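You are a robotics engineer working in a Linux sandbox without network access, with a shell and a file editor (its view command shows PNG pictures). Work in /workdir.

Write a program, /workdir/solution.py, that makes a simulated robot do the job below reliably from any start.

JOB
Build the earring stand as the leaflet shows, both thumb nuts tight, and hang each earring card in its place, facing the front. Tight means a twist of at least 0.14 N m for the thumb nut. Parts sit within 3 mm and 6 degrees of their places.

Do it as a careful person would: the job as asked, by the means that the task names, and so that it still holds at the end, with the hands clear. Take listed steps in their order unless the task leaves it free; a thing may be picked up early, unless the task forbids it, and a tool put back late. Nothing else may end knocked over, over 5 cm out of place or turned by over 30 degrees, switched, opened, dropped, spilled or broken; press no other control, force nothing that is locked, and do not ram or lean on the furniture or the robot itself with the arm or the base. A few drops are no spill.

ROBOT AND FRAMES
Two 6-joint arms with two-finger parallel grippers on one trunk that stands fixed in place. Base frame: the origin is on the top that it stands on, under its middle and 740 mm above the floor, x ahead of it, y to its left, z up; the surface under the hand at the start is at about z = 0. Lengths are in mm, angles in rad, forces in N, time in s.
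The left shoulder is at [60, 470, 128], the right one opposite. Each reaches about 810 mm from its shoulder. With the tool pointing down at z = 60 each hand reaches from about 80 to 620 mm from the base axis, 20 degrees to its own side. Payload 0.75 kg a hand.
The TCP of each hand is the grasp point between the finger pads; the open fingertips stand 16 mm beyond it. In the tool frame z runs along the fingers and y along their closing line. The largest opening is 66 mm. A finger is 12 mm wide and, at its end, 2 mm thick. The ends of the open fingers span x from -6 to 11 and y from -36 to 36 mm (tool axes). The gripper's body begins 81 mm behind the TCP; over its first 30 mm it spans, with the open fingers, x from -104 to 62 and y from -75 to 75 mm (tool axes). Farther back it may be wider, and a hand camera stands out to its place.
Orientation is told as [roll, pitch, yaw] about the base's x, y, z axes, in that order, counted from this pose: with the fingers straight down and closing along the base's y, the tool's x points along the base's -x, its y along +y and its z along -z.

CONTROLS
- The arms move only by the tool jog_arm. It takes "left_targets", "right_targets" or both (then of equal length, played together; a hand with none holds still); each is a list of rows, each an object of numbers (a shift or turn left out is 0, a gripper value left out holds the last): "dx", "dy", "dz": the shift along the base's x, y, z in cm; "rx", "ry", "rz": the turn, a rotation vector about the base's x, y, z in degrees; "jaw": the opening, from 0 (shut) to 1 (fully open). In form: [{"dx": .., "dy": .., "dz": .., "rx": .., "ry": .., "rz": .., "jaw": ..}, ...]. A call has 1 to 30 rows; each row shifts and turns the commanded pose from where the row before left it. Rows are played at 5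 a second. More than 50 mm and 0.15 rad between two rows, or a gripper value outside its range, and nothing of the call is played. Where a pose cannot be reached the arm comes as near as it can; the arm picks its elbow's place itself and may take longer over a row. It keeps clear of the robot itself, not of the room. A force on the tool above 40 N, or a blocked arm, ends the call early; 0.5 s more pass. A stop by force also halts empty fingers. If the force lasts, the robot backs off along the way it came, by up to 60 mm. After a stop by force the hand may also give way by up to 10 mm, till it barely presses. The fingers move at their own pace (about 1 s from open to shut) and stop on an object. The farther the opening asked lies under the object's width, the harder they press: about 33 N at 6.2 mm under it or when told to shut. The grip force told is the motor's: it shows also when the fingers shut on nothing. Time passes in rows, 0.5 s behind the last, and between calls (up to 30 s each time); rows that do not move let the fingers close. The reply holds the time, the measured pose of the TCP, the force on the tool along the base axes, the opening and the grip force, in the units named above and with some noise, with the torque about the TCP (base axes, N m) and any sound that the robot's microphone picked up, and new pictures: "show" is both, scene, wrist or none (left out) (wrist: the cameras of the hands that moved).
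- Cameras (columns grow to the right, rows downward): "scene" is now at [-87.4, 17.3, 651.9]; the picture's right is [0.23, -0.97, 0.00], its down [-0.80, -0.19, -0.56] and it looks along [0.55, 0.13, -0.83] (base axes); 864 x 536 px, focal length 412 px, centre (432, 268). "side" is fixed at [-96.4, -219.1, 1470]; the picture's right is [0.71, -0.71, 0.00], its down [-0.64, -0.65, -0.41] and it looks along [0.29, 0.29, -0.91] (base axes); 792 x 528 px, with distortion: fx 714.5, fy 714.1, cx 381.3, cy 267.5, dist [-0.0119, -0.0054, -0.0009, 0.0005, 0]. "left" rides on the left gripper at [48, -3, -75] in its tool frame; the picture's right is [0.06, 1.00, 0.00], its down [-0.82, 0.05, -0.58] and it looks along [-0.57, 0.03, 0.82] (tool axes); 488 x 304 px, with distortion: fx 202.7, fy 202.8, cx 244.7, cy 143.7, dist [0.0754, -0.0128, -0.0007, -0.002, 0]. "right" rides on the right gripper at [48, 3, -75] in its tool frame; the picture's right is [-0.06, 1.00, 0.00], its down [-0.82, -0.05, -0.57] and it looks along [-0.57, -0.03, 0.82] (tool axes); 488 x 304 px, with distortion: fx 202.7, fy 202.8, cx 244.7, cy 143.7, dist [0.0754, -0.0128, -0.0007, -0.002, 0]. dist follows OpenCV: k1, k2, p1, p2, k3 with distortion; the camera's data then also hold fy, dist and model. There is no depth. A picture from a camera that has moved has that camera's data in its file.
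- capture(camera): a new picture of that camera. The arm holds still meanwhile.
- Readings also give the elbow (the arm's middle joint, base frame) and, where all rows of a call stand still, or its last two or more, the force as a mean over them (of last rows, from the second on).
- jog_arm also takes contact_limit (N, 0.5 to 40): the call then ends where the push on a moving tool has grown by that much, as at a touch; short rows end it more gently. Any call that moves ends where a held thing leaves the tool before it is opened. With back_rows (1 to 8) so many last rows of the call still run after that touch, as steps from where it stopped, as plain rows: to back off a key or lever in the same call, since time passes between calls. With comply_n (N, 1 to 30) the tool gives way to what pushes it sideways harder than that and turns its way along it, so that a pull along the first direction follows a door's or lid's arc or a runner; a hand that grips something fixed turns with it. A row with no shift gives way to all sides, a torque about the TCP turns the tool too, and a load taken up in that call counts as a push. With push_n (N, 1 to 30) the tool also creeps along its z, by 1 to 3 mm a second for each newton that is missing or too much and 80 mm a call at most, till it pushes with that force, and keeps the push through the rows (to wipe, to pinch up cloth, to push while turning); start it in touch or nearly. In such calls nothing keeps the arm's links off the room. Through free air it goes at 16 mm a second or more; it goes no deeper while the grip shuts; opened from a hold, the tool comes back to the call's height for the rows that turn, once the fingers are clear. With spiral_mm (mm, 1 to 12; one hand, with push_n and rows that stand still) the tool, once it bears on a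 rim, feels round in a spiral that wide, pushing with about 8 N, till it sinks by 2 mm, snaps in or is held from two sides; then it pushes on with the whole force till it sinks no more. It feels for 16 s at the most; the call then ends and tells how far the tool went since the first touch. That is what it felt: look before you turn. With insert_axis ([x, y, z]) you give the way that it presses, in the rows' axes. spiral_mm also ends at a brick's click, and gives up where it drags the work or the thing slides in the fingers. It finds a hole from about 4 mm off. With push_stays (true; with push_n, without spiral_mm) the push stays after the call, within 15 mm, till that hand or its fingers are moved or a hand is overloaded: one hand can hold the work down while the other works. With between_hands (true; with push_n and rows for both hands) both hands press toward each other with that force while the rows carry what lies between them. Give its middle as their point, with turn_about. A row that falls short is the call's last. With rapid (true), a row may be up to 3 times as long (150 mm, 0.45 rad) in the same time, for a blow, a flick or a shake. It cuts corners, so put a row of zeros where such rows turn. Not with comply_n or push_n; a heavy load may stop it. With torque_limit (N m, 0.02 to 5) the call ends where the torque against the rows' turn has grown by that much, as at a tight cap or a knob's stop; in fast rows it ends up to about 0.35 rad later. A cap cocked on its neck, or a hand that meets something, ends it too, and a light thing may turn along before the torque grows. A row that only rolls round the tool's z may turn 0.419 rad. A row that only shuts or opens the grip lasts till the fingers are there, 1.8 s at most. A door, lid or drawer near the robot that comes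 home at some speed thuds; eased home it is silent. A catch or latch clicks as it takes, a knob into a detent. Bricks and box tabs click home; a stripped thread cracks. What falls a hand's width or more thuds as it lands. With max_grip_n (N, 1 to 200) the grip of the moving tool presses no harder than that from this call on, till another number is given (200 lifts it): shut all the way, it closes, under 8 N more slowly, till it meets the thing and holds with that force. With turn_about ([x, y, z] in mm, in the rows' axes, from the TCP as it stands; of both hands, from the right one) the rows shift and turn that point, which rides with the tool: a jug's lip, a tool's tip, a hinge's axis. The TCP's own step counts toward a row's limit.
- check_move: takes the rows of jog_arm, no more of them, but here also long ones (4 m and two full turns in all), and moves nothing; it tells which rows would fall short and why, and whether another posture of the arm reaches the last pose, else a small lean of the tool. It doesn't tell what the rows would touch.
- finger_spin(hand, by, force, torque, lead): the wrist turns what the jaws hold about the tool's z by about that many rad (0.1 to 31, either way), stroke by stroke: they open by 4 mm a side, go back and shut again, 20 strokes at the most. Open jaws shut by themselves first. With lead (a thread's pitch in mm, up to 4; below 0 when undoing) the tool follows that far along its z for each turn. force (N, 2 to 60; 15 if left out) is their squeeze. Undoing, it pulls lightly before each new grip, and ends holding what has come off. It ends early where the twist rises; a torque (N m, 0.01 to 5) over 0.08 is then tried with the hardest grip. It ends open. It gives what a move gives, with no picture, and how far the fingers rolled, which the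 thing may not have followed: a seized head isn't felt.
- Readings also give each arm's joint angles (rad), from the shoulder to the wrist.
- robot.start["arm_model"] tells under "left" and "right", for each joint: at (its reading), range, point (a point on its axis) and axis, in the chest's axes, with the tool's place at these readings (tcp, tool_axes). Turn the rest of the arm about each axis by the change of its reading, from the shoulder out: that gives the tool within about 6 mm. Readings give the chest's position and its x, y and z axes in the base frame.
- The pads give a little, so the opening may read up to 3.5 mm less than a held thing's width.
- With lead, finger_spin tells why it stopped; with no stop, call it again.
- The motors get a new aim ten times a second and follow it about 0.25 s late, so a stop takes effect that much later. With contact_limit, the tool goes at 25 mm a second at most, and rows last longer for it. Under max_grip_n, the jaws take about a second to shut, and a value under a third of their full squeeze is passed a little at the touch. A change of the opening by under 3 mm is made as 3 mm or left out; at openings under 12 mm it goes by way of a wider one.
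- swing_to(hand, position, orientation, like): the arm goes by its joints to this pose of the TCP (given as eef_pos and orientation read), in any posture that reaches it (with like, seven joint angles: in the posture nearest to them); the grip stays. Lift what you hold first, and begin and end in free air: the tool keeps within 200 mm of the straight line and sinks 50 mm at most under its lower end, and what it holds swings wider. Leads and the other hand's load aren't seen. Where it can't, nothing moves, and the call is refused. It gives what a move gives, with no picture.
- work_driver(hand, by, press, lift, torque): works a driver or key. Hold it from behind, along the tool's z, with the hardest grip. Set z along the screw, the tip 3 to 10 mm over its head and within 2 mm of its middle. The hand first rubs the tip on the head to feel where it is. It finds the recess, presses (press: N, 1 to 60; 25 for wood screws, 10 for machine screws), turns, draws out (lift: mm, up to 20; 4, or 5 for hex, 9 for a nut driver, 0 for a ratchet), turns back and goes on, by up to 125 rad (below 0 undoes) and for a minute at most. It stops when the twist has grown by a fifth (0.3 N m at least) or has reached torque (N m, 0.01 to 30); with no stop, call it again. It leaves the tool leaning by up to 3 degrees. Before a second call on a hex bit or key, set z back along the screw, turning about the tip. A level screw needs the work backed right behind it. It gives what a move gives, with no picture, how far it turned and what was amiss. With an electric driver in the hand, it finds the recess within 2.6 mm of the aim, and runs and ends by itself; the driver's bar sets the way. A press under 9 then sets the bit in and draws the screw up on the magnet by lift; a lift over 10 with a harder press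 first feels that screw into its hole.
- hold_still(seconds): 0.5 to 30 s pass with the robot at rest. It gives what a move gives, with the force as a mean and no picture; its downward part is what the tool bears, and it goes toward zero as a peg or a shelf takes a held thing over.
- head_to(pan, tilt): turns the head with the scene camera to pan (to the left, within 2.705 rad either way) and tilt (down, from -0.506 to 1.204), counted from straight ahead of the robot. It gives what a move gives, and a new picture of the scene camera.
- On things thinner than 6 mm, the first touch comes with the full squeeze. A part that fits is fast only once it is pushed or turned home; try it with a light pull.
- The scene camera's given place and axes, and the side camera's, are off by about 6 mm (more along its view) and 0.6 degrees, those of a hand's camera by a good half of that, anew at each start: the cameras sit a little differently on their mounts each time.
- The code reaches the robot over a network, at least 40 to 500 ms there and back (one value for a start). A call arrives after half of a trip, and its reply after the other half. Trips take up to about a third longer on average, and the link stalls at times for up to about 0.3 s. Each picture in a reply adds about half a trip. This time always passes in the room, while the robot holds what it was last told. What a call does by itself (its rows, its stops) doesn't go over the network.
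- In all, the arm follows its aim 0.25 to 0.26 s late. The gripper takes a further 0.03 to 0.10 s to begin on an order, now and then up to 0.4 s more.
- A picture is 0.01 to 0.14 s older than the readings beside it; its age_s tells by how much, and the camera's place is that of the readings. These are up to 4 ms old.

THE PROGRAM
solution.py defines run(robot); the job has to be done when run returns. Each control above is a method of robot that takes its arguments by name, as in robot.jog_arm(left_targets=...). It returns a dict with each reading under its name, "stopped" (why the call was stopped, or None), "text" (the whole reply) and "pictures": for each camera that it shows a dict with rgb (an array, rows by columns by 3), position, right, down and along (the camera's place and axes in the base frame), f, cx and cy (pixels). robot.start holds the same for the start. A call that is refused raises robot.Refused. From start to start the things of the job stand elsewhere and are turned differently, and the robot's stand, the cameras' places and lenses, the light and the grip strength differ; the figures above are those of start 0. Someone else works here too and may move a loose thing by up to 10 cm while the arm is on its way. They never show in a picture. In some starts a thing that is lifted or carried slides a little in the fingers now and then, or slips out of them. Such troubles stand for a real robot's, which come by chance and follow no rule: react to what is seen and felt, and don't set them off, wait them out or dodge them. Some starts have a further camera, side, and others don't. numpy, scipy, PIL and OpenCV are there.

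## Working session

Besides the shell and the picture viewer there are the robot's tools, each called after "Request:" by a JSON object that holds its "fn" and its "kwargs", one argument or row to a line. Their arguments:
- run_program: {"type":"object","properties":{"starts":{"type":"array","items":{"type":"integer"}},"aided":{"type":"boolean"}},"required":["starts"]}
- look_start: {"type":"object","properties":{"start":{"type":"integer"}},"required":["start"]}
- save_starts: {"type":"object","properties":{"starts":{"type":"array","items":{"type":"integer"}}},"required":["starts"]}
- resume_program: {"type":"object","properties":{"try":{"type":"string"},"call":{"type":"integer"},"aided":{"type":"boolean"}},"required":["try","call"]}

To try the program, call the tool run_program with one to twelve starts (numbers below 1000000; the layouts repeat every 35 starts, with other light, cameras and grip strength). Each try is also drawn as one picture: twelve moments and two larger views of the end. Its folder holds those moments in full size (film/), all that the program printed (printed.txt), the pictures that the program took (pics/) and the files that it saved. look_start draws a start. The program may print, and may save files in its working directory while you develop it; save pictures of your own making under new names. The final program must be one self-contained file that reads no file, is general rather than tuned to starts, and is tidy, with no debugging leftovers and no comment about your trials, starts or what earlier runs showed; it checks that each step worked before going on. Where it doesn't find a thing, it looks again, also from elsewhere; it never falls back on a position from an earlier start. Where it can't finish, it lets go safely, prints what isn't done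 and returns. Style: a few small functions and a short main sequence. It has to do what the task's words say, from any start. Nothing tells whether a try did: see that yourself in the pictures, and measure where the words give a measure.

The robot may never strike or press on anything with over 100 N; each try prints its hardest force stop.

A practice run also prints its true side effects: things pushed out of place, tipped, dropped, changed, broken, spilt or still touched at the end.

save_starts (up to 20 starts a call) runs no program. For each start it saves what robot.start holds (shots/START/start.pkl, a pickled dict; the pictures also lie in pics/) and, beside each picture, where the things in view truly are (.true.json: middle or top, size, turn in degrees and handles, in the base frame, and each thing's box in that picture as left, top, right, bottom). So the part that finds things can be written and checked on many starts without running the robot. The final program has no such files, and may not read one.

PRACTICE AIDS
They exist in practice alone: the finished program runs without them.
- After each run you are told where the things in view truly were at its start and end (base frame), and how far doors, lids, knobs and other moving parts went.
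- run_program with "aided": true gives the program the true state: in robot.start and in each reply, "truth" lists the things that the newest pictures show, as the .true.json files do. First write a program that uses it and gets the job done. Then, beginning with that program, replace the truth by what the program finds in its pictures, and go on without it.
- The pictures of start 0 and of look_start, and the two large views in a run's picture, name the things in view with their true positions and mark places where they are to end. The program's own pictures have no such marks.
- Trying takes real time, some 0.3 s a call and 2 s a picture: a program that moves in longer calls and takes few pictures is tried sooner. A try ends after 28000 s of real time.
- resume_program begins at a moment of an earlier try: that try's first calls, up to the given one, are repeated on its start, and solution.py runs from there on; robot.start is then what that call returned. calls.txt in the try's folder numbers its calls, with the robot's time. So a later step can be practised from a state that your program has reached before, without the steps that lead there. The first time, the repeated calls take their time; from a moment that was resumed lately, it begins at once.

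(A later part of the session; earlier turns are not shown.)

```bash
cd /workdir && cat src/i_nuts.py src/j_bars.py src/k_tray.py src/l_cards.py
```

```text
TIGHT = 0.14  # N m


def spot_nut(cell, nut, reach):
    """Finds a loose nut in the last picture, within reach of where it should lie."""
    expected, ground = nut.at, cell.relief([nut]).under(nut.at[:3, 3]).clip(0, 18)
    maps = edge_maps(cell.picture(), cell.bodies([part for part in cell.parts if part is not nut]))
    for nut.at in candidates(cell.view, maps, NUT, pose((*expected[:2, 3], ground)), reach, [0])[:2]:
        if cell.locate(nut, spread((1.5, 1.5, 0.5), 0.1), 0.4):
            return
    nut.at = expected
    raise Trouble("a nut is not where it was")


def take_nut(cell, nut):
    def grip():
        grips = [pose(nut.at[:3, 3], (0, 0, yaw)) @ hand_at((-2.5, 0, 5), 0, pitch)
                 for yaw in range(0, 360, 20) for pitch in (0, 8)]
        return cell.easiest(grips, 40, [0, 4] * 18, [nut])

    nut.shape, nut.frame, nut.at = NUT, "table", upright(cell.where(nut))
    cell.travel(raised(grip(), 40), jaw=40)
    cell.look("tool", "stand", "tray")
    spot_nut(cell, nut, 30)
    target = inv(nut.at) @ grip()
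    cell.travel(raised(nut.at @ target, 15))
    cell.look("tool")
    spot_nut(cell, nut, 8)
    cell.settle(nut.at @ target, 1.2)
    nut.at[:3, :3] = pose(rpy=(0, 0, np.degrees(turn_about_z(cell.world.where() @ DOWN))))[:3, :3]
    cell.seize(nut, 20.5)
    cell.go(raised(cell.world.where(), 25))


def stroke_ends(cell, x):
    """The hand's turns, in the stand's frame, between which it can turn a nut without touching the side."""
    middle = cell.leaning(cell.world.where("stand") @ hand_at((x, STUD_Y, 29), -90))[1][5]
    return np.degrees(np.clip(middle + np.radians([40, -40]), -3, 3) - middle) - 90


def start_nut(cell, nut, x):
    """Sets the held nut on its stud, pecking round where it stays on top, and gives it a first turn."""
    (first, last), held = stroke_ends(cell, x), nut.at

    def at(height, dx=0, dy=0, turn=first):
        return cell.carrying(nut, cell.world.where("stand") @ pose((x, STUD_Y, height), (0, 0, turn)) @ pose((dx, dy, 0)))

    for ring in (1.3, 1.8, 1.3):
        cell.travel(at(46, 12))
        cell.track("stand")
        nut.at = held
        cell.locate(nut, spread((1.5, 0.5, 1), 1))
        for aside in [(0, 0), *circle(0, 0, ring, 5)]:
            cell.settle(at(38, *aside), 1.2)
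            cell.go(at(27, *aside), speed=4, pressing=True)
            if cell.within(nut, "stand")[2, 3] < 31.3:
                cell.go(at(27, *aside, last), pressing=True)
                cell.release(nut, 32, "stand", pose((x, STUD_Y, 28)))
                return
            cell.go(at(38, *aside))
    raise Trouble("a nut does not go onto its stud")


def centre_on_nut(cell, nut, x, turn, offset):
    """Brings the open fingers round a nut on its stud, the middle of the pads by offset beside its axis."""
    def at():
        return cell.world.where("stand") @ pose((x, STUD_Y, TOP + FOOT), (0, 0, turn)) @ hand_at((-offset, 0, 4))

    cell.arm.grip(32)
    cell.go(at())
    cell.track("stand")
    cell.locate(nut, spread((0.3, 0.3, 2), 0.1))
    cell.settle(at(), 1.3)
    cell.arm.send(cell.arm.relax())
    return cell.arm.goal[5]


def run_nut_down(cell, nut, x):
    """Turns a nut stroke by stroke until it resists; tells the twist that the wrist reads without a load."""
    arm, (first, last), free = cell.arm, stroke_ends(cell, x), []
    while len(free) * (first - last) < 11 * 360:
        start = centre_on_nut(cell, nut, x, first, 2.5)
        for _ in range(8):
            arm.send([opening(32), *arm.roll(start, 22), {}, opening(0)])
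            if not arm.send(arm.roll(start + np.radians(last - first), 12), torque_limit=0.12):
                return np.median(free)
            free.append(arm.twist())
            if arm.width < 12:
                cell.hand_over(nut, "table")
                raise Trouble("a nut is not on its stud")
            if arm.width < 19.7:
                break
    raise Trouble("a nut does not take to its thread")


def wrench_nut(cell, nut, x):
    """Turns a seated nut on by small steps, until the pads slip over its facets; tells the highest twist read."""
    arm, start, twists = cell.arm, centre_on_nut(cell, nut, x, np.mean(stroke_ends(cell, x)) + 20, 0), [0, 0]
    arm.grip(0)
    for angle in start - np.radians(np.arange(4, 41, 3)):
        arm.send(arm.roll(angle, 2))
        twists.append(arm.twist() * (arm.width > 19.7))
        if np.mean(twists[-2:]) > 0.32:
            break
    arm.grip(32)
    return np.convolve(twists, (0.5, 0.5)).max()


def tighten_nut(cell, nut, x):
    tight_strokes = 0
    for _ in range(4):
        free = run_nut_down(cell, nut, x)
        tight_strokes += sum(wrench_nut(cell, nut, x) - free >= TIGHT for _ in range(2))
        if tight_strokes >= 2:
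            break
    else:
        raise Trouble("a nut does not get tight")
    nut.at = pose((x, STUD_Y, TOP + FOOT))
    cell.go(raised(cell.world.where(), 20))
HALF_TURN = pose(rpy=(0, 0, 180))


def inspect(cell, point, azimuths=(90, -90), distance=170):
    """Looks at a point of the stand from the front or from the back, whichever is easier."""
    views = [cell.world.where("stand") @ looking_at(np.array(point), distance, azimuth + aside, elevation)
             for azimuth in azimuths for aside, elevation in ((0, 45), (20, 45), (-20, 45), (0, 55), (0, 65))]
    cell.travel(cell.easiest(views, 66, [0, 1, 1, 2, 4] * len(azimuths)), jaw=66)
    cell.track("stand")


def bar_grip(cell, bar, seat):
    """The easiest way to take a bar by its middle and to seat it: its pose, the grip and its place, either way round."""
    relief, ways = cell.relief([part for part in cell.parts if part.name in ("rack", "rail", "sign")]), []
    for pitch in (0, -6, 6, -12, 12, -18, 18, -24, 24):
        grip = hand_at((0, 0, 8 if bar.name == "rail" else 23), 180, pitch)
        taking = [(cell.awkwardness(cell.where(bar) @ m @ grip, 0, relief), m) for m in (np.eye(4), HALF_TURN)]
        seating = [(cell.awkwardness(cell.world.where("stand") @ raised(seat @ m @ grip, 20), 0, relief), m)
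                   for m in (np.eye(4), HALF_TURN)]
        (a, turn), (b, way) = (min(marks, key=lambda mark: mark[0]) for marks in (taking, seating))
        ways.append((a + b + abs(pitch) / 4, bar.at @ turn, grip, seat @ way))
    return min(ways, key=lambda way: way[0])[1:]


def take_bar(cell, bar, grip):
    """Looks at one end of an upright bar, then takes it by the middle, keeping a little off the sign in the rack."""
    def at(x, height):
        return cell.world.where(bar.frame) @ pose((1, 0, height)) @ bar.at @ pose((x, 0, 0)) @ grip

    cell.travel(at(55, 30), jaw=11)
    cell.track(bar.frame)
    if not cell.locate(bar, spread((2.5, 0.4, 0.3), (2, 0.1, 0.2)), 0.4):
        raise Trouble(f"the {bar.name} is not where it was")
    cell.go(at(0, 30))
    cell.track(bar.frame)
    cell.settle(at(0, bar.shape.points[:, 2].max() / 2 + 7), 1.3)
    cell.settle(at(0, 0), 2)
    cell.seize(bar, 2.3)
    cell.go(raised(cell.world.where(), 22))


def seat_bar(cell, bar, seat):
    """Sets the bar down beside its notches and draws it across them until it has dropped in."""
    def at(*offset):
        return cell.carrying(bar, cell.world.where("stand") @ seat @ pose(offset))

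    def height():
        return (inv(seat) @ cell.within(bar, "stand"))[2, 3]

    cell.travel(at(40, -4, 32))
    cell.track("stand")
    for _ in range(4):
        cell.go(at(0, -4, 26))
        cell.track("stand")
        cell.settle(at(0, -4, 20), 1.2)
        cell.go(at(0, -4, 13), at(3, -4, 11), at(-3, -4, 9), at(0, -4, 6), speed=2, pressing=True)
        beside = height()
        cell.go(*[at(0, y, beside - down) for y, down in ((-4, 0.5), (5, 1), (-5, 2), (5, 3), (-4, 4.5), (2, 6))],
                at(0, 0, beside - 10), speed=2, pressing=True)
        if height() < max(beside - 5.5, 1.5):
            break
    else:
        raise Trouble(f"the {bar.name} does not go into its notches")
    cell.go(at(0, 0, height()), pressing=True)
    cell.release(bar, 14, "stand", seat)
    cell.go(raised(cell.world.where(), 35))


def bar_is_seated(cell, bar, seat):
    inspect(cell, place(seat, (0, 0, 10)))
    if not cell.locate(bar, spread((1.5, 1, 4), (2, 2, 0.5))):
        raise Trouble(f"the {bar.name} is not on the stand")
    return place(inv(seat) @ bar.at, [(SIDE_X, 0, 0), (-SIDE_X, 0, 0)])[:, 2].max() < 2.5
MAST = np.r_[np.insert(circle(0, 0, 60), 2, 20, 1), np.insert(circle(0, 0, 30), 2, 300, 1)]
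CARD_REACH = 570


def tray_room(cell, places, hand):
    """For each place: the free room round the tray, and round a square of half-width hand above it."""
    points = np.concatenate([MAST, *[place(cell.where(p), p.shape.points[::9]) for p in cell.parts if p.frame != "tray"]])
    gaps = abs((points[:, :2] - places[:, None]) @ cell.world.where("tray")[:2, :2]).max(-1)
    return (gaps - np.interp(points[:, 2], (60, 115), (80, hand))).min(-1)


def tray_shift(cell):
    """The straight pull, about along the tray, after which the cards are best in reach with room for the hand."""
    tray, pulls = cell.world.where("tray"), []
    corners = np.array(rectangle(-56, 56, -56, 56)) @ tray[:2, :2].T - cell.arm.shoulder[:2]
    for angle in range(-21, 22, 3):
        places = place(tray @ pose(rpy=(0, 0, angle)), [(0, -k, 0) for k in range(0, 330, 10)])[:, :2]
        room = np.minimum(tray_room(cell, places, 95), places[:, 1] + 70)
        tolls = np.cumsum(1 + 10 * (np.maximum(25 - room, 0) / 19) ** 3)
        beyond = np.maximum(norm(places[:, None] + corners, axis=-1).max(-1) - CARD_REACH, 0)
        marks = tolls + beyond + 1.5 * np.maximum(15 - tray_room(cell, places, 130), 0) + abs(angle) / 3
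        pulls.append((marks.min(), places[marks.argmin()]))
    return place(inv(tray), (*min(pulls, key=lambda pull: pull[0])[1], 0))


def slide_tray(cell, start, end, jaw, shift, turn=0):
    """Lowers the fingers to the start and takes the tray along to the end, both in the tray's frame."""
    cell.travel(raised(cell.world.where("tray") @ start, 50), jaw=jaw)
    cell.track("tray")
    tray = cell.world.where("tray")
    cell.settle(raised(tray @ start, 42), 2)
    cell.go(tray @ start)
    cell.go(tray @ end, speed=28, pressing=True)
    cell.world.put("tray", tray @ pose(shift, (0, 0, turn)), 6, 5)
    backed = pose(-13 * tray[:3, :3] @ unit(shift)) @ cell.world.where()
    cell.go(backed, raised(backed, 45))
    middle = cell.world.where("tray")[:3, 3]
    azimuth = np.degrees(np.arctan2(*(middle - cell.arm.shoulder)[1::-1]))
    views = [looking_at(middle, 230, azimuth + aside, 65) for aside in (0, 30, -30)]
    cell.travel(cell.easiest(views, 66), jaw=66)
    cell.track("tray")


def fetch_tray(cell):
    """Draws the tray into reach, with a fingertip behind the foot of a card in its near row; notes where it has stood."""
    relief = cell.relief([part for part in cell.parts if part.frame == "tray"])
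    for _ in range(4):
        tray, shift = cell.world.where("tray"), tray_shift(cell)
        if norm(shift) < 25:
            return
        places = [tray @ pose(share * shift) for share in np.linspace(0, 1, 6)]
        grips = [(hand_at((0, -54, 23), yaw, pitch), abs(pitch) / 4) for yaw in (0, 180) for pitch in (0, -8, 8, -16, 16)]
        grip = min(grips, key=lambda g: g[1] + max(cell.awkwardness(m @ g[0], 28, relief) for m in places))[0]
        cell.tray_trail.append(tray)
        turn = np.degrees(np.arctan2(shift[0], -shift[1])) * (1 - np.exp(-norm(shift) / 120))
        slide_tray(cell, grip, pose(shift, (0, 0, turn)) @ pose((0, -19, 0)) @ grip, 28, shift, turn)
    raise Trouble("the tray does not come nearer")


def return_tray(cell):
    """Pushes the tray back by its near edge the way it came; the hand leans away from the mast at first."""
    for _ in range(12):
        if not cell.tray_trail:
            return
        shift = (inv(cell.world.where("tray")) @ cell.tray_trail[-1])[:3, 3]
        if shift[1] < 25:
            cell.tray_trail.pop()
            continue
        slant = np.clip(shift[0] / shift[1], -0.45, 0.45)
        shift[0] = slant * shift[1]
        slide_tray(cell, hand_at((-80 * slant, -100, 10), 90, 12), hand_at(shift + (-80 * slant, -86, 10), 90, -8),
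                   66, shift)
    raise Trouble("the tray does not go back")


CARD_ROWS = [("pink", "black", "pink"), ("teal", "cream", "teal"), ("black", "cream", "black")]  # from the lowest rail up


def card_seat(column, row):
    y, z = NOTCHES[row]
    return pose((52 * (column - 1), y, TOP + z + 6))


def card_grip(cell, card, seat):
    """The easiest way to hold a card by its hook, both where it is and at its place."""
    relief, ways = cell.relief([part for part in cell.parts if part.name in CARDS]), []
    for yaw in (0, 180):
        for pitch in (0, -4, 4, -8, 8, -12, 12, -16, 16):
            grip = hand_at((0, 0, -4), yaw, pitch)
            mark = (cell.awkwardness(raised(cell.where(card) @ grip, 5), 26, relief)
                    + cell.awkwardness(cell.world.where("stand") @ seat @ grip, 14, relief))
            ways.append((mark + abs(pitch) / 4, grip))
    return min(ways, key=lambda way: way[0])[1]


def take_card(cell, card, grip):
    cell.travel(raised(cell.where(card) @ grip, 22), jaw=15 if card.frame == "stand" else 26)
    cell.track(card.frame)
    doubt = moved(spread((3, 0.3, 0.4), (4, 0.3, 0.3)), pose((0, -3, 0 if card.frame == "stand" else -44)))
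    if not cell.locate(card, doubt, 0.4, [card.at @ pose((x, 0, 0)) for x in (8, -8, 16, -16)]):
        raise Trouble(f"the {card.name} card is not where it was")
    target = upright(cell.where(card)) @ grip
    cell.settle(raised(target, 10), 1.5)
    cell.settle(target, 1.2)
    cell.seize(card, 7.1, 0.75)
    card.at = inv(grip)
    cell.go(raised(cell.world.where(), 18), speed=6)


def hang_card(cell, card, seat):
    """Brings the card's back up to the rail, then lowers its hook over it; under the sign, the hand leans forward."""
    lean = 8 if seat[1, 3] > 40 else 0

    def at(height, back):
        return cell.carrying(card, cell.world.where("stand") @ seat @ pose((0, back - lean / 5, height), (lean, 0, 0)))

    cell.travel(at(22, -8))
    for _ in range(4):
        cell.track("stand")
        cell.locate_held(card, 0.3)
        cell.settle(at(15, -3), 1.2)
        cell.go(at(13, 0.5), at(1, 0.5), speed=4, pressing=True)
        if cell.within(card, "stand")[2, 3] < seat[2, 3] + 4:
            break
        cell.go(at(15, 0), at(22, -8))
    else:
        raise Trouble(f"the {card.name} card does not go onto its rail")
    cell.release(card, 13, "stand", seat)
    cell.go(cell.world.where() @ pose((0, 0, -24)), speed=8)


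def set_card_back(cell, card, seat, depth):
    """Pushes a card's hook back against the rail with shut fingers; else its weight tips the rail forward."""
    def at(back, up=0):
        return cell.world.where("stand") @ seat @ pose((0, back - 7, up - 3)) @ hand

    ways = [pose(rpy=(8, 0, 0)) @ hand_at((0, 0, 0), yaw, pitch) for yaw in (0, 180) for pitch in (0, -8, 8)]
    relief = cell.relief([part for part in cell.parts if part.name in CARDS])
    hand = min(ways, key=lambda way: cell.awkwardness(cell.world.where("stand") @ seat @ pose((0, -10, 0)) @ way, 0, relief))
    cell.travel(at(-7, 25), jaw=0)
    cell.track("stand")
    cell.settle(at(-6), 1.5)
    cell.go(at(depth), speed=3, pressing=True)
    cell.go(at(-7), at(-9, 25), speed=8)


def card_is_hung(cell, card, seat):
    cell.track("stand")
    if not cell.locate(card, spread((2.5, 0.7, 1), (4, 0.5, 0.5)), 0.35):
        raise Trouble(f"the {card.name} card is not on its rail")
    return (abs((inv(seat) @ card.at)[:3, 3]) < 2.2).all()
```

```bash
cd /workdir && cat src/m_search.py src/n_vise.py
```

```text
# ---------------------------------------------------------------- finding a part that has fallen

TINTS = np.array([[1, 1, 1], [-1, 1, 0], [0, -1, 1]]).T / (1.2, 0.07, 0.07)  # log colour to brightness and two tints
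HALF_TURNS = [np.diag([*signs, 1.]) for signs in ((1, 1, 1), (1, -1, -1), (-1, 1, -1), (-1, -1, 1))]


def directed_edges(level):
    """For eight directions, how sharply an image steps at each pixel; soft grain and shade count for little."""
    y, x = np.mgrid[-6:7, -6:7]
    maps = []
    for turn in np.arange(8) * np.pi / 8:
        across, along = x * np.cos(turn) + y * np.sin(turn), y * np.cos(turn) - x * np.sin(turn)
        kernels = [across * np.exp(-0.5 * (across / width) ** 2 - along ** 2 / 10) for width in (0.8, 1.7)]
        sharp, soft = (cv2.filter2D(level.astype(np.float32), -1, k / (k * across).sum()) for k in kernels)
        maps.append(np.sqrt(np.maximum((sharp * (sharp - soft)).mean(2), 0)))
    return np.array(maps)


class Sight:
    """A picture as evidence for a missing part: its colour, and edges that the known bodies do not explain."""

    def __init__(self, view, bodies, colour):
        self.view, self.bodies, self.to_view = view, bodies, inv(view.pose).astype(np.float32)
        face, body, planes, colours = view.draw(bodies)
        self.near = (planes[face] * view.rays(np.indices(view.size).T)).sum(-1).astype(np.float32)
        hidden = np.array([shape.faces[0][2] in (MASK, PAPER) for shape, _ in bodies] + [False])[body[face]]
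        free = cv2.erode((view.valid & ~hidden).astype(np.uint8), np.ones((9, 9))) > 0
        seen, expected = np.log(view.light), colours[face]
        found = directed_edges(seen)
        faint = FAINT + 2 * np.median(found.max(0)[free])
        found = found ** 2 / (found ** 2 + faint ** 2) * (found / (found.max(0) + 1e-6)) ** 3
        drawn = directed_edges(np.random.default_rng(0).random((len(planes), 6))[face])
        drawn = (drawn > 0.03) & (drawn > 0.5 * drawn.max(0))
        new = [free & (cv2.dilate(edges.astype(np.uint8), np.ones((3, 3))) == 0) for edges in drawn]
        seen = seen - np.median((seen - expected)[free], 0)
        misfit = [norm((seen - c) @ TINTS, axis=-1) for c in (expected, np.log(np.array(colour) * 0.85 + 18))]
        tint = (np.minimum(cv2.erode(misfit[0], np.ones((3, 3))), 3.5) - np.minimum(misfit[1], 4)) / 3
        inside = (TINT * np.clip(tint, -0.5, 1) - BUSY * (found.max(0) - 0.15)) * free
        self.maps = {}
        for blur in (4, 2, 1):
            maps = [cv2.dilate(edges * ok, np.ones((blur // 2 * 2 + 1,) * 2)) for edges, ok in zip(found, new)]
            maps = [m - (cv2.blur(m, (25, 25)) + BIAS) * ok for m, ok in zip(maps, new)]
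            self.maps[blur] = np.array([cv2.GaussianBlur(m, (0, 0), blur * 0.6) for m in [*maps, inside]], np.float32)

    def evidence(self, points, directions, blur):
        """How well points (x, y, z along the last axis but one) go with edges in these directions, or with a face."""
        x, y, z = np.moveaxis(self.to_view[:3, :3] @ points + self.to_view[:3, 3:], -2, 0)
        dx, dy, dz = np.moveaxis(self.to_view[:3, :3] @ directions, -2, 0)
        near = 1 / np.maximum(z, NEAR)
        x, y = x * near, y * near
        kind = np.rint(np.arctan2(dx - x * dz, y * dz - dy) * np.float32(8 / np.pi)).astype(np.int32) & 7
        u, v = (np.clip(a * np.float32(f) + np.float32(c + 0.5), 0, n - 1).astype(np.int32)
                for a, f, c, n in zip((x, y), self.view.focal, self.view.centre, self.view.size))
        return self.maps[blur][np.where(directions.any(-2), kind, 8), v, u] * (self.near[v, u] < near * 1.02)


FAINT, TINT, BUSY, BIAS = 0.006, 0.6, 0.3, 0.08


class Probes:
    """Points on a shape's sharp edges, with their directions and the faces beside them, and points within its faces."""

    def __init__(self, shape, count):
        e = np.array([edge for edge in shape.edges if edge[2] @ edge[3] < 0.87])
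        lengths = np.cumsum(norm(e[:, 1] - e[:, 0], axis=1))
        at = np.interp((np.arange(count) + 0.5) / count * lengths[-1], np.r_[0, lengths], np.arange(len(e) + 1))
        e = e[at.astype(int)]
        points = e[:, 0] + (at % 1)[:, None] * (e[:, 1] - e[:, 0])
        inner = points.mean(0) + (points[::3] - points.mean(0)) * np.resize([0.85, 0.6, 0.75, 0.4], (len(e[::3]), 1))
        self.points, self.directions, *self.normals = (
            np.r_[a, b].T.astype(np.float32) for a, b in
            ((points, inner), (unit(e[:, 1] - e[:, 0]), 0 * inner), (e[:, 2], 0 * inner + 1), (e[:, 3], 0 * inner - 1)))

    def facing(self, eyes):
        return np.any([eyes @ n > (n * self.points).sum(0) for n in self.normals], 0)

    def marks(self, poses, sights, blur):
        turns, shifts = poses[:, :3, :3], poses[:, :3, 3:]
        points, directions = turns @ self.points + shifts, turns @ self.directions
        return sum(sight.evidence(points, directions, blur)
                   * self.facing(((sight.view.pose[:3, 3:] - shifts) * turns).sum(1).astype(np.float32))
                   for sight in sights).mean(1)


def many(turns, shifts):
    poses = np.tile(np.eye(4, dtype=np.float32), (len(shifts), 1, 1))
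    poses[:, :3, :3], poses[:, :3, 3] = turns.as_matrix(), shifts
    return poses


def random_turns(size, count, rng):
    """Ways in which a thing of this size may lie, lean or stand; lying is the most likely."""
    faces = Rotation.from_euler("xy", [(0, 90), (90, 0), (0, 0), (0, -90), (-90, 0), (180, 0)], degrees=True)
    lying = faces[rng.choice(6, count, p=np.tile(size ** -0.7, 2) / 2 / (size ** -0.7).sum())]
    tilts = rng.normal(size=(count, 3)) * rng.choice([0.03, 0.15, 0.45], (count, 1))
    return Rotation.from_rotvec(tilts) * Rotation.from_euler("z", rng.uniform(0, 2 * np.pi, (count, 1))) * lying


def rough_poses(sights, probes, turns, centre, reach, step=4):
    """For each turn, the best place on a grid round the centre."""
    rim, span = int(norm(probes.points, axis=0).max() / step) + 2, 2 * reach // step
    size, corner = (2 * rim + 14, span + 2 * rim, span + 2 * rim), np.r_[centre[:2] - reach - rim * step, 0]
    grid = (np.indices(size).reshape(3, -1)[::-1] * step + corner[:, None]).astype(np.float32)
    kinds = np.array([pose(rpy=(0, up, turn))[:3, 0] for up, count in ((0, 8), (40, 4), (-40, 4), (90, 1))
                      for turn in np.arange(count) * 180 / count] + [np.zeros(3)], np.float32)
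    volumes = np.array([(200 / len(sights) * sum(sight.evidence(grid, kind[:, None], 4) for sight in sights))
                        .astype(np.int16).reshape(size) for kind in kinds])
    shifts = []
    for turn in turns.as_matrix():
        cells = np.rint(turn @ probes.points / step).astype(int)
        kind = np.where(probes.directions.any(0), abs(kinds @ turn @ probes.directions).argmax(0), -1)
        offset, total = np.array([rim, rim, -cells[2].min()]), np.zeros((14, span, span), np.int16)
        for k, x, y, z in np.c_[kind, cells.T + offset][probes.facing(turn[2] * 300)]:
            total += volumes[k, z:z + 14, y:y + span, x:x + span]
        shifts.append(corner + step * (np.unravel_index(total.argmax(), total.shape)[::-1] + offset))
    return many(turns, shifts)


def likely_poses(shape, sights, reliefs, centre, reach, count=4000):
    """The poses of a shape that go best with the sights and rest on something."""
    rng, middle, size = np.random.default_rng(len(sights)), pose(shape.middle), np.ptp(shape.points, axis=0)
    few, more = (Probes(shape.at(inv(middle)), number) for number in (60, 180))
    levers = np.hypot(np.roll(size, 1), np.roll(size, 2)) / 2

    def marks(poses, probes, blur):
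        points = np.moveaxis(poses[:, :3, :3] @ few.points + poses[:, :3, 3:], 1, 2)
        amiss = np.maximum(reliefs[0].lift(points) - 14, 0) + np.maximum(-reliefs[1].lift(points, 4) - 3, 0)
        return np.concatenate([probes.marks(some, sights, blur) for some in np.array_split(poses, len(poses) // 500 + 1)]) - amiss / 50

    poses = rough_poses(sights, few, random_turns(size, count, rng), centre, reach)
    poses = poses[np.argsort(-marks(poses, few, 4))]
    for keep, probes, blur, rounds in ((300, few, 4, 3), (100, few, 2, 6), (8, more, 2, 5), (12, more, 1, 14)):
        coarse = np.c_[poses[:, :3, 3] / 12, poses[:, :3, :2].reshape(-1, 6) * 2]
        poses = poses[np.sort(np.unique(np.rint(coarse), axis=0, return_index=True)[1])[:keep]]
        if keep == 8:
            poses = (poses[:, None] @ np.float32(HALF_TURNS)).reshape(-1, 4, 4)
        for _ in range(rounds):
            steps = rng.normal(size=(len(poses), 50, 6)) * rng.choice([0.3, 1, 2.5], (len(poses), 50, 1)) * blur
            steps = (steps * rng.choice([0, 1], steps.shape) * (np.arange(50) > 0)[:, None]).reshape(-1, 6)
            tries = np.repeat(poses, 50, 0) @ many(Rotation.from_rotvec(steps[:, 3:] / levers), steps[:, :3] * (size / 100 + 0.6))
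            found = marks(tries, probes, blur).reshape(-1, 50)
            poses = tries[np.arange(len(poses)) * 50 + found.argmax(1)]
        poses = poses[np.argsort(-found.max(1))]
    return list(poses[:10] @ inv(middle))



def sights_of(cell, part, point, distance, count):
    """Looks at a point from as many sides as the hand can get to."""
    relief, tools, sights = cell.relief(), [], []
    for azimuth in np.arange(count) * 360 / count + distance:
        ways = [looking_at(point, distance, azimuth + aside, up, 24) for up in (58, 68) for aside in (0, -20, 20)]
        marks = np.array([cell.awkwardness(way, 66, relief) for way in ways]) + (0, 1, 1, 2, 3, 3)
        tools += [ways[marks.argmin()]] * bool(marks.min() < 20)
    for tool in sorted(tools, key=lambda tool: cell.leaning(tool)[1][5]):
        cell.travel(tool, jaw=66)
        cell.look(*World.FLAT)
        others = cell.bodies([other for other in cell.parts if other is not part])
        sights.append(Sight(cell.picture(), others, part.shape.faces[0][2]))
    return sights


def refined(shape, m, sights):
    """Fits a shape to the sights one after the other; tells how well its edges and colours match, and its pose."""
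    cov, scores, weights = spread(3, 4), [0], [10]
    for sight in sights:
        fit = Fit(sight.view, shape, inv(sight.view.pose) @ m, cov, sight.bodies)
        if fit.share > 0.35:
            m, cov = sight.view.pose @ fit.pose, fit.cov + spread(1.2, 0.7)
        scores.append(fit.share + likeness(sight.view, shape, fit.pose, sight.bodies))
        weights.append(fit.count)
    return np.average(scores, weights=weights), m


def look_closely(cell, part, sights):
    """Finds a part's exact pose from near by, also if it lies the other way round; tells how well it fits."""
    near, middle = sights_of(cell, part, cell.middle(part), 150 + norm(np.ptp(part.shape.points, axis=0)) / 3, 5), pose(part.shape.middle)
    guesses = [cell.where(part) @ middle @ turn @ inv(middle) for turn in HALF_TURNS]
    if sights:
        guesses += likely_poses(part.shape, sights + near, supports(cell, part), cell.middle(part), 24, 12000)
    found = [refined(part.shape, m, near) for m in guesses]
    score, m = max(found, key=lambda item: item[0])
    cell.world.put("stray", m, 2, 2)
    part.frame, part.at = "stray", np.eye(4)
    DUMP(cell, part, sights, near, found)
    sights += near
    return score


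def supports(cell, part):
    return [cell.relief([other for other in cell.parts if other.name not in ("base", "rack", "tray")]), cell.relief([part])]


def search(cell, part):
    """Finds a part that is not where it should be: round where it was lost, then round the other things."""
    sights, home = [], cell.where(part)
    for centre in (part.sought_at, part.sought_at, *[cell.world.where(frame)[:3, 3] for frame in World.FLAT]):
        part.frame, part.at = "table", home
        sights += sights_of(cell, part, np.r_[centre[:2], 20], 300 + len(sights), 6)
        guesses = [home, *likely_poses(part.shape, sights, supports(cell, part), centre, 180)]
        found = [refined(part.shape, m, sights) for m in guesses]
        print("FAR", [round(float(score), 2) for score, _ in found])
        part.at = max(found, key=lambda item: item[0])[1]
        if look_closely(cell, part, sights) > 0.75:
            part.sought_at = None
            return
    raise Trouble(f"the {part.name} is not to be found")
# ---------------------------------------------------------------- standing a fallen part up again
# The left hand picks it up as it lies. The right hand, held level like a vise, takes it over and rolls it upright.

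LEVEL = hand_at((0, 0, 0), 0, -90)
VISE = pose((220, 45, 245), (0, 0, 73)) @ LEVEL
WRIST = Shape((PALM + box(-30, 30, -40, 40, -81, -32, MASK) + box(-60, 60, -75, 75, -260, -90, MASK)).faces)
HOLDS = {  # where a part can be picked up: a point, the axis along which the fingers shut, and the width there
    "rail": [((x, 0, 10), axis, width) for x in range(-75, 76, 15) for axis, width in ((2, 20), (1, 3))],
    "sign": [((x, 0, 23), axis, width) for x in range(-75, 76, 15) for axis, width in ((2, 46), (1, 3))],
    "side": [((0, 44, -7.5), 1, 40), ((0, 77, 132), 1, 21),
             *[((0, y, z), 0, 6) for y, z in ((55, 95), (20, 65), (-20, 35), (35, 15))]],
    **dict.fromkeys(CARDS, [((0, -1.5, -3), 0, 36), ((0, -3.15, -23.4), 2, 50), ((0, 0, -1), 1, 7.9),
                            ((0, -3.15, -44), 1, 1.6)])}
CLAMPS = {  # where the vise can take it
    "rail": [pose((-84, 0, 12)) @ LEVEL, HALF_TURN @ pose((-84, 0, 12)) @ LEVEL],
    "sign": [pose((-84, 0, 23)) @ LEVEL, HALF_TURN @ pose((-84, 0, 23)) @ LEVEL],
    "side": [pose((0, 72, 45), (0, 0, -90)) @ LEVEL],
    **dict.fromkeys(CARDS, [pose((0, -3.15, z), (0, 0, yaw)) @ pose((-8, 0, 0)) @ LEVEL
                            for z in (-42, -24) for yaw in (0, 180)])}


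def hand_points(width):
    return np.r_[fingers(width).points, PALM.points]


def holds(cell, part, steepest):
    """The tool's poses, in the part's frame, that hold it with the fingers about downward; and the widths."""
    for point, axis, width in HOLDS[part.name]:
        closing = [pose(rpy=(0, 0, -90)), np.eye(4), pose(rpy=(90, 0, 0))][axis]
        for turn, yaw in product(range(0, 360, 15), (0, 180)):
            hold = pose(point) @ closing @ pose(rpy=(0, turn, 0)) @ hand_at((0, 0, 0), yaw)
            x, y, z = place(TIP @ inv(hold), part.shape.points).T
            in_the_way = (z < -70) & (abs(x) < 110) | (z < 0) & (abs(x) < 5 - 0.3 * z) & (abs(abs(y) - width / 2 - 16.5) < 15)
            if tilt(cell.where(part) @ hold @ DOWN) < steepest and not in_the_way.any():
                yield hold, width


def picking_mark(cell, part, hold, width, relief):
    tool, lever = cell.where(part) @ hold, place(TIP @ inv(hold), part.shape.points.mean(0))
    blocked = relief.lift(place(tool, hand_points(width + 12)))
    return cell.awkwardness(tool, width + 12, relief) + 5 * max(blocked + 1, 0) + tilt(tool @ DOWN) / 2 + norm(lever[:2]) / 5


def passing(part, hold, width):
    """How the vise best takes a part that is held so: a mark, the clamp and the vise's roll."""
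    left, rolls, ways = KDTree(place(hold, hand_points(width + 12))), range(-170, 171, 5), []
    for k, clamp in enumerate(CLAMPS[part.name]):
        gap = left.query(place(clamp, hand_points(24)[::2]), distance_upper_bound=11)[0].min()
        leans = [tilt(VISE @ pose(rpy=(0, 0, roll)) @ inv(clamp) @ hold @ DOWN) for roll in rolls]
        ways.append((5 * max(11 - gap, 0) + min(leans) / 2 + k / 10, clamp, rolls[np.argmin(leans)]))
    return min(ways, key=lambda way: way[0])


def pick_up(cell, part, hold, width):
    """Takes a stray part with the fingertips down on whatever it lies on; a card's edges are held gently."""
    def at(back):
        return cell.where(part) @ hold @ pose((0, 0, -back))

    cell.travel(at(35), jaw=width + 12)
    cell.track("stray")
    cell.settle(at(14), 1.2)
    cell.go(at(-4), speed=5, pressing=True)
    cell.seize(part, width - 0.7, 2, 8 if part.name in CARDS and width > 20 else 200)
    hanging = norm(place(TIP @ part.at, part.shape.points)[:, ::2], axis=1).max()
    cell.go(raised(cell.world.where(), 15), speed=6)
    park_vise(cell)
    cell.go(raised(cell.world.where(), min(hanging, 260 - cell.world.where()[2, 3])), speed=10)


def note_vise(cell):
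    vise, right = cell.named("vise")[0], cell.right
    vise.shape, vise.at = fingers(right.width, RUBBER) + WRIST, inv(VISE) @ right.chain(right.q)[0]
    return vise


def bring_vise(cell, roll):
    right = cell.right
    right.grip(24)
    right.swing(VISE @ pose(rpy=(0, 0, np.copysign(90, roll))), np.array([1.2, 0, 2.2, 0, -0.6, np.copysign(1.6, roll)]))
    right.send(right.roll(np.radians(roll), 8))
    return note_vise(cell)


def park_vise(cell):
    right = cell.right
    if right.q[4] < 0:
        right.grip(40)
        right.follow(right.paced([right.posture(right.chain(right.q)[0] @ pose((0, 0, -45)), right.q)], 15))
        right.swing(pose((330, -450, 240)) @ DOWN, None)
        note_vise(cell)


def find_vise(cell, roll):
    """Sees where the right hand's fingers truly are when it is held out."""
    cell.travel(pose((300, 300, 300)) @ DOWN)
    bring_vise(cell, roll)
    cell.world.put("vise", VISE, 11, 3)
    for azimuths in ((-30, -45, -60), (-160, -145, -130), (-20, -35, -50)):
        views = [looking_at(cell.world.where("vise")[:3, 3], 180, azimuth, up, 20) for azimuth in azimuths for up in (35, 45)]
        cell.travel(cell.easiest(views, 66, [0, 2, 1, 3, 2, 4]), jaw=66)
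        cell.track("vise")
    cell.travel(pose((300, 300, 300)) @ DOWN)
    park_vise(cell)


def pass_to_vise(cell, part):
    """Puts the held part into the vise, which rolls it upright."""
    cell.look()
    cell.locate_held(part, 0.4, 98)
    width, right = cell.arm.width, cell.right
    _, clamp, roll = passing(part, inv(part.at), width)

    def at(out, vise):
        return cell.carrying(part, cell.world.where("vise") @ vise @ pose((0, 0, out)) @ inv(clamp))

    cell.travel(at(70, pose(rpy=(0, 0, roll))))
    cell.look()
    cell.locate_held(part)
    vise = bring_vise(cell, roll)
    cell.settle(at(25, vise.at), 2)
    cell.settle(at(0, vise.at), 1.5)
    right.grip(0)
    if not 0.5 < right.width < 9:
        right.grip(24)
        cell.go(at(70, vise.at))
        raise Trouble(f"the right hand does not get hold of the {part.name}")
    cell.release(part, width + 12, "stray", np.eye(4))
    cell.world.put("stray", cell.world.where("vise") @ inv(clamp), 3, 4)
    cell.go(cell.world.where() @ pose((0, 0, -40)))
    cell.travel(pose((330, 300, 330)) @ DOWN, jaw=66)
    right.send(right.roll(0, 5))
    cell.world.put("stray", cell.where(note_vise(cell)) @ inv(clamp), 3, 4)
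    if look_closely(cell, part, []) < 0.6:
        raise Trouble(f"the {part.name} is not in the right hand")


def lift_stray(cell, part):
    """Picks up a stray part by the hold that has most room, also for the vise."""
    relief = cell.relief([part])
    ways = [(picking_mark(cell, part, hold, width, relief), hold, width) for hold, width in holds(cell, part, 50)]
    ways = [(mark + passing(part, *way)[0], *way) for mark, *way in sorted(ways, key=lambda way: way[0])[:25]]
    mark, hold, width = min(ways, key=lambda way: way[0], default=(1000, None, None))
    print("HOLD", round(mark), width, hold is not None and (d6(hold @ inv(TIP))[:3].round(), round(tilt(cell.where(part) @ hold @ DOWN)), passing(part, hold, width)[::2]))
    if mark > 90:
        raise Trouble(f"the {part.name} lies where it cannot be gripped")
    if cell.right.width > 10:
        find_vise(cell, passing(part, hold, width)[2])
    pick_up(cell, part, hold, width)


def set_down(cell, part, pitches=(0,)):
    """Puts the held part on a free spot of the table, as upright as these pitches of the hand allow."""
    relief, spots = cell.relief(), np.array(list(product(range(180, 400, 10), range(-20, 400, 10), [0])), float)
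    spot = spots[sum(relief.under(spots, margin) > 0 for margin in range(10, 140, 10)).argmin()]
    hand = min((hand_at((0, 0, 0), 0, pitch) for pitch in pitches), key=lambda hand: tilt(hand @ part.at))
    hand = raised(hand, -place(hand @ part.at, part.shape.points)[:, 2].min())
    target = cell.easiest([pose(spot, (0, 0, yaw)) @ hand for yaw in range(0, 360, 20)], 40)
    cell.travel(raised(target, 15))
    cell.settle(raised(target, 8), 1.5)
    cell.go(raised(target, -1.5), speed=4, pressing=True)
    cell.release(part, cell.arm.width + 16, "table", target @ part.at)
    cell.go(raised(cell.world.where(), 30))


def turn_nut(cell, nut):
    """Turns a nut by up to a quarter turn towards upright: the hand leans one way to take it, the other to put it down."""
    relief, ways = cell.relief([nut]), []
    for yaw, pitch in product(range(0, 360, 10), range(-45, 46, 15)):
        hold = inv(cell.where(nut)) @ hand_at(place(cell.where(nut), (0, 0, 8.5)) + (0, 0, 1), yaw, pitch)
        if abs(hold[2, 1]) < 0.12:
            ways.append((picking_mark(cell, nut, hold, 22, relief) + 2 * tilt(hold @ DOWN), hold))
    pick_up(cell, nut, min(ways, key=lambda way: way[0])[1], 21.2)
    set_down(cell, nut, range(-38, 39))
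    look_closely(cell, nut, [])


def bring_upright(cell, part):
    """Sees to it that a part stands upright where it is thought to be, or is held from above."""
    if part.sought_at is not None:
        part.shape = WHOLE_NUT if part.name == "nut" else part.shape
        search(cell, part)
    for _ in range(4):
        if part.frame == "stray" and tilt(cell.where(part)) > 12:
            (turn_nut if part.name == "nut" else lift_stray)(cell, part)
        elif part.frame == "tool" and tilt(DOWN @ part.at) > 35 and part.name != "nut":
            pass_to_vise(cell, part)
        else:
            return
    raise Trouble(f"the {part.name} does not come upright")
```

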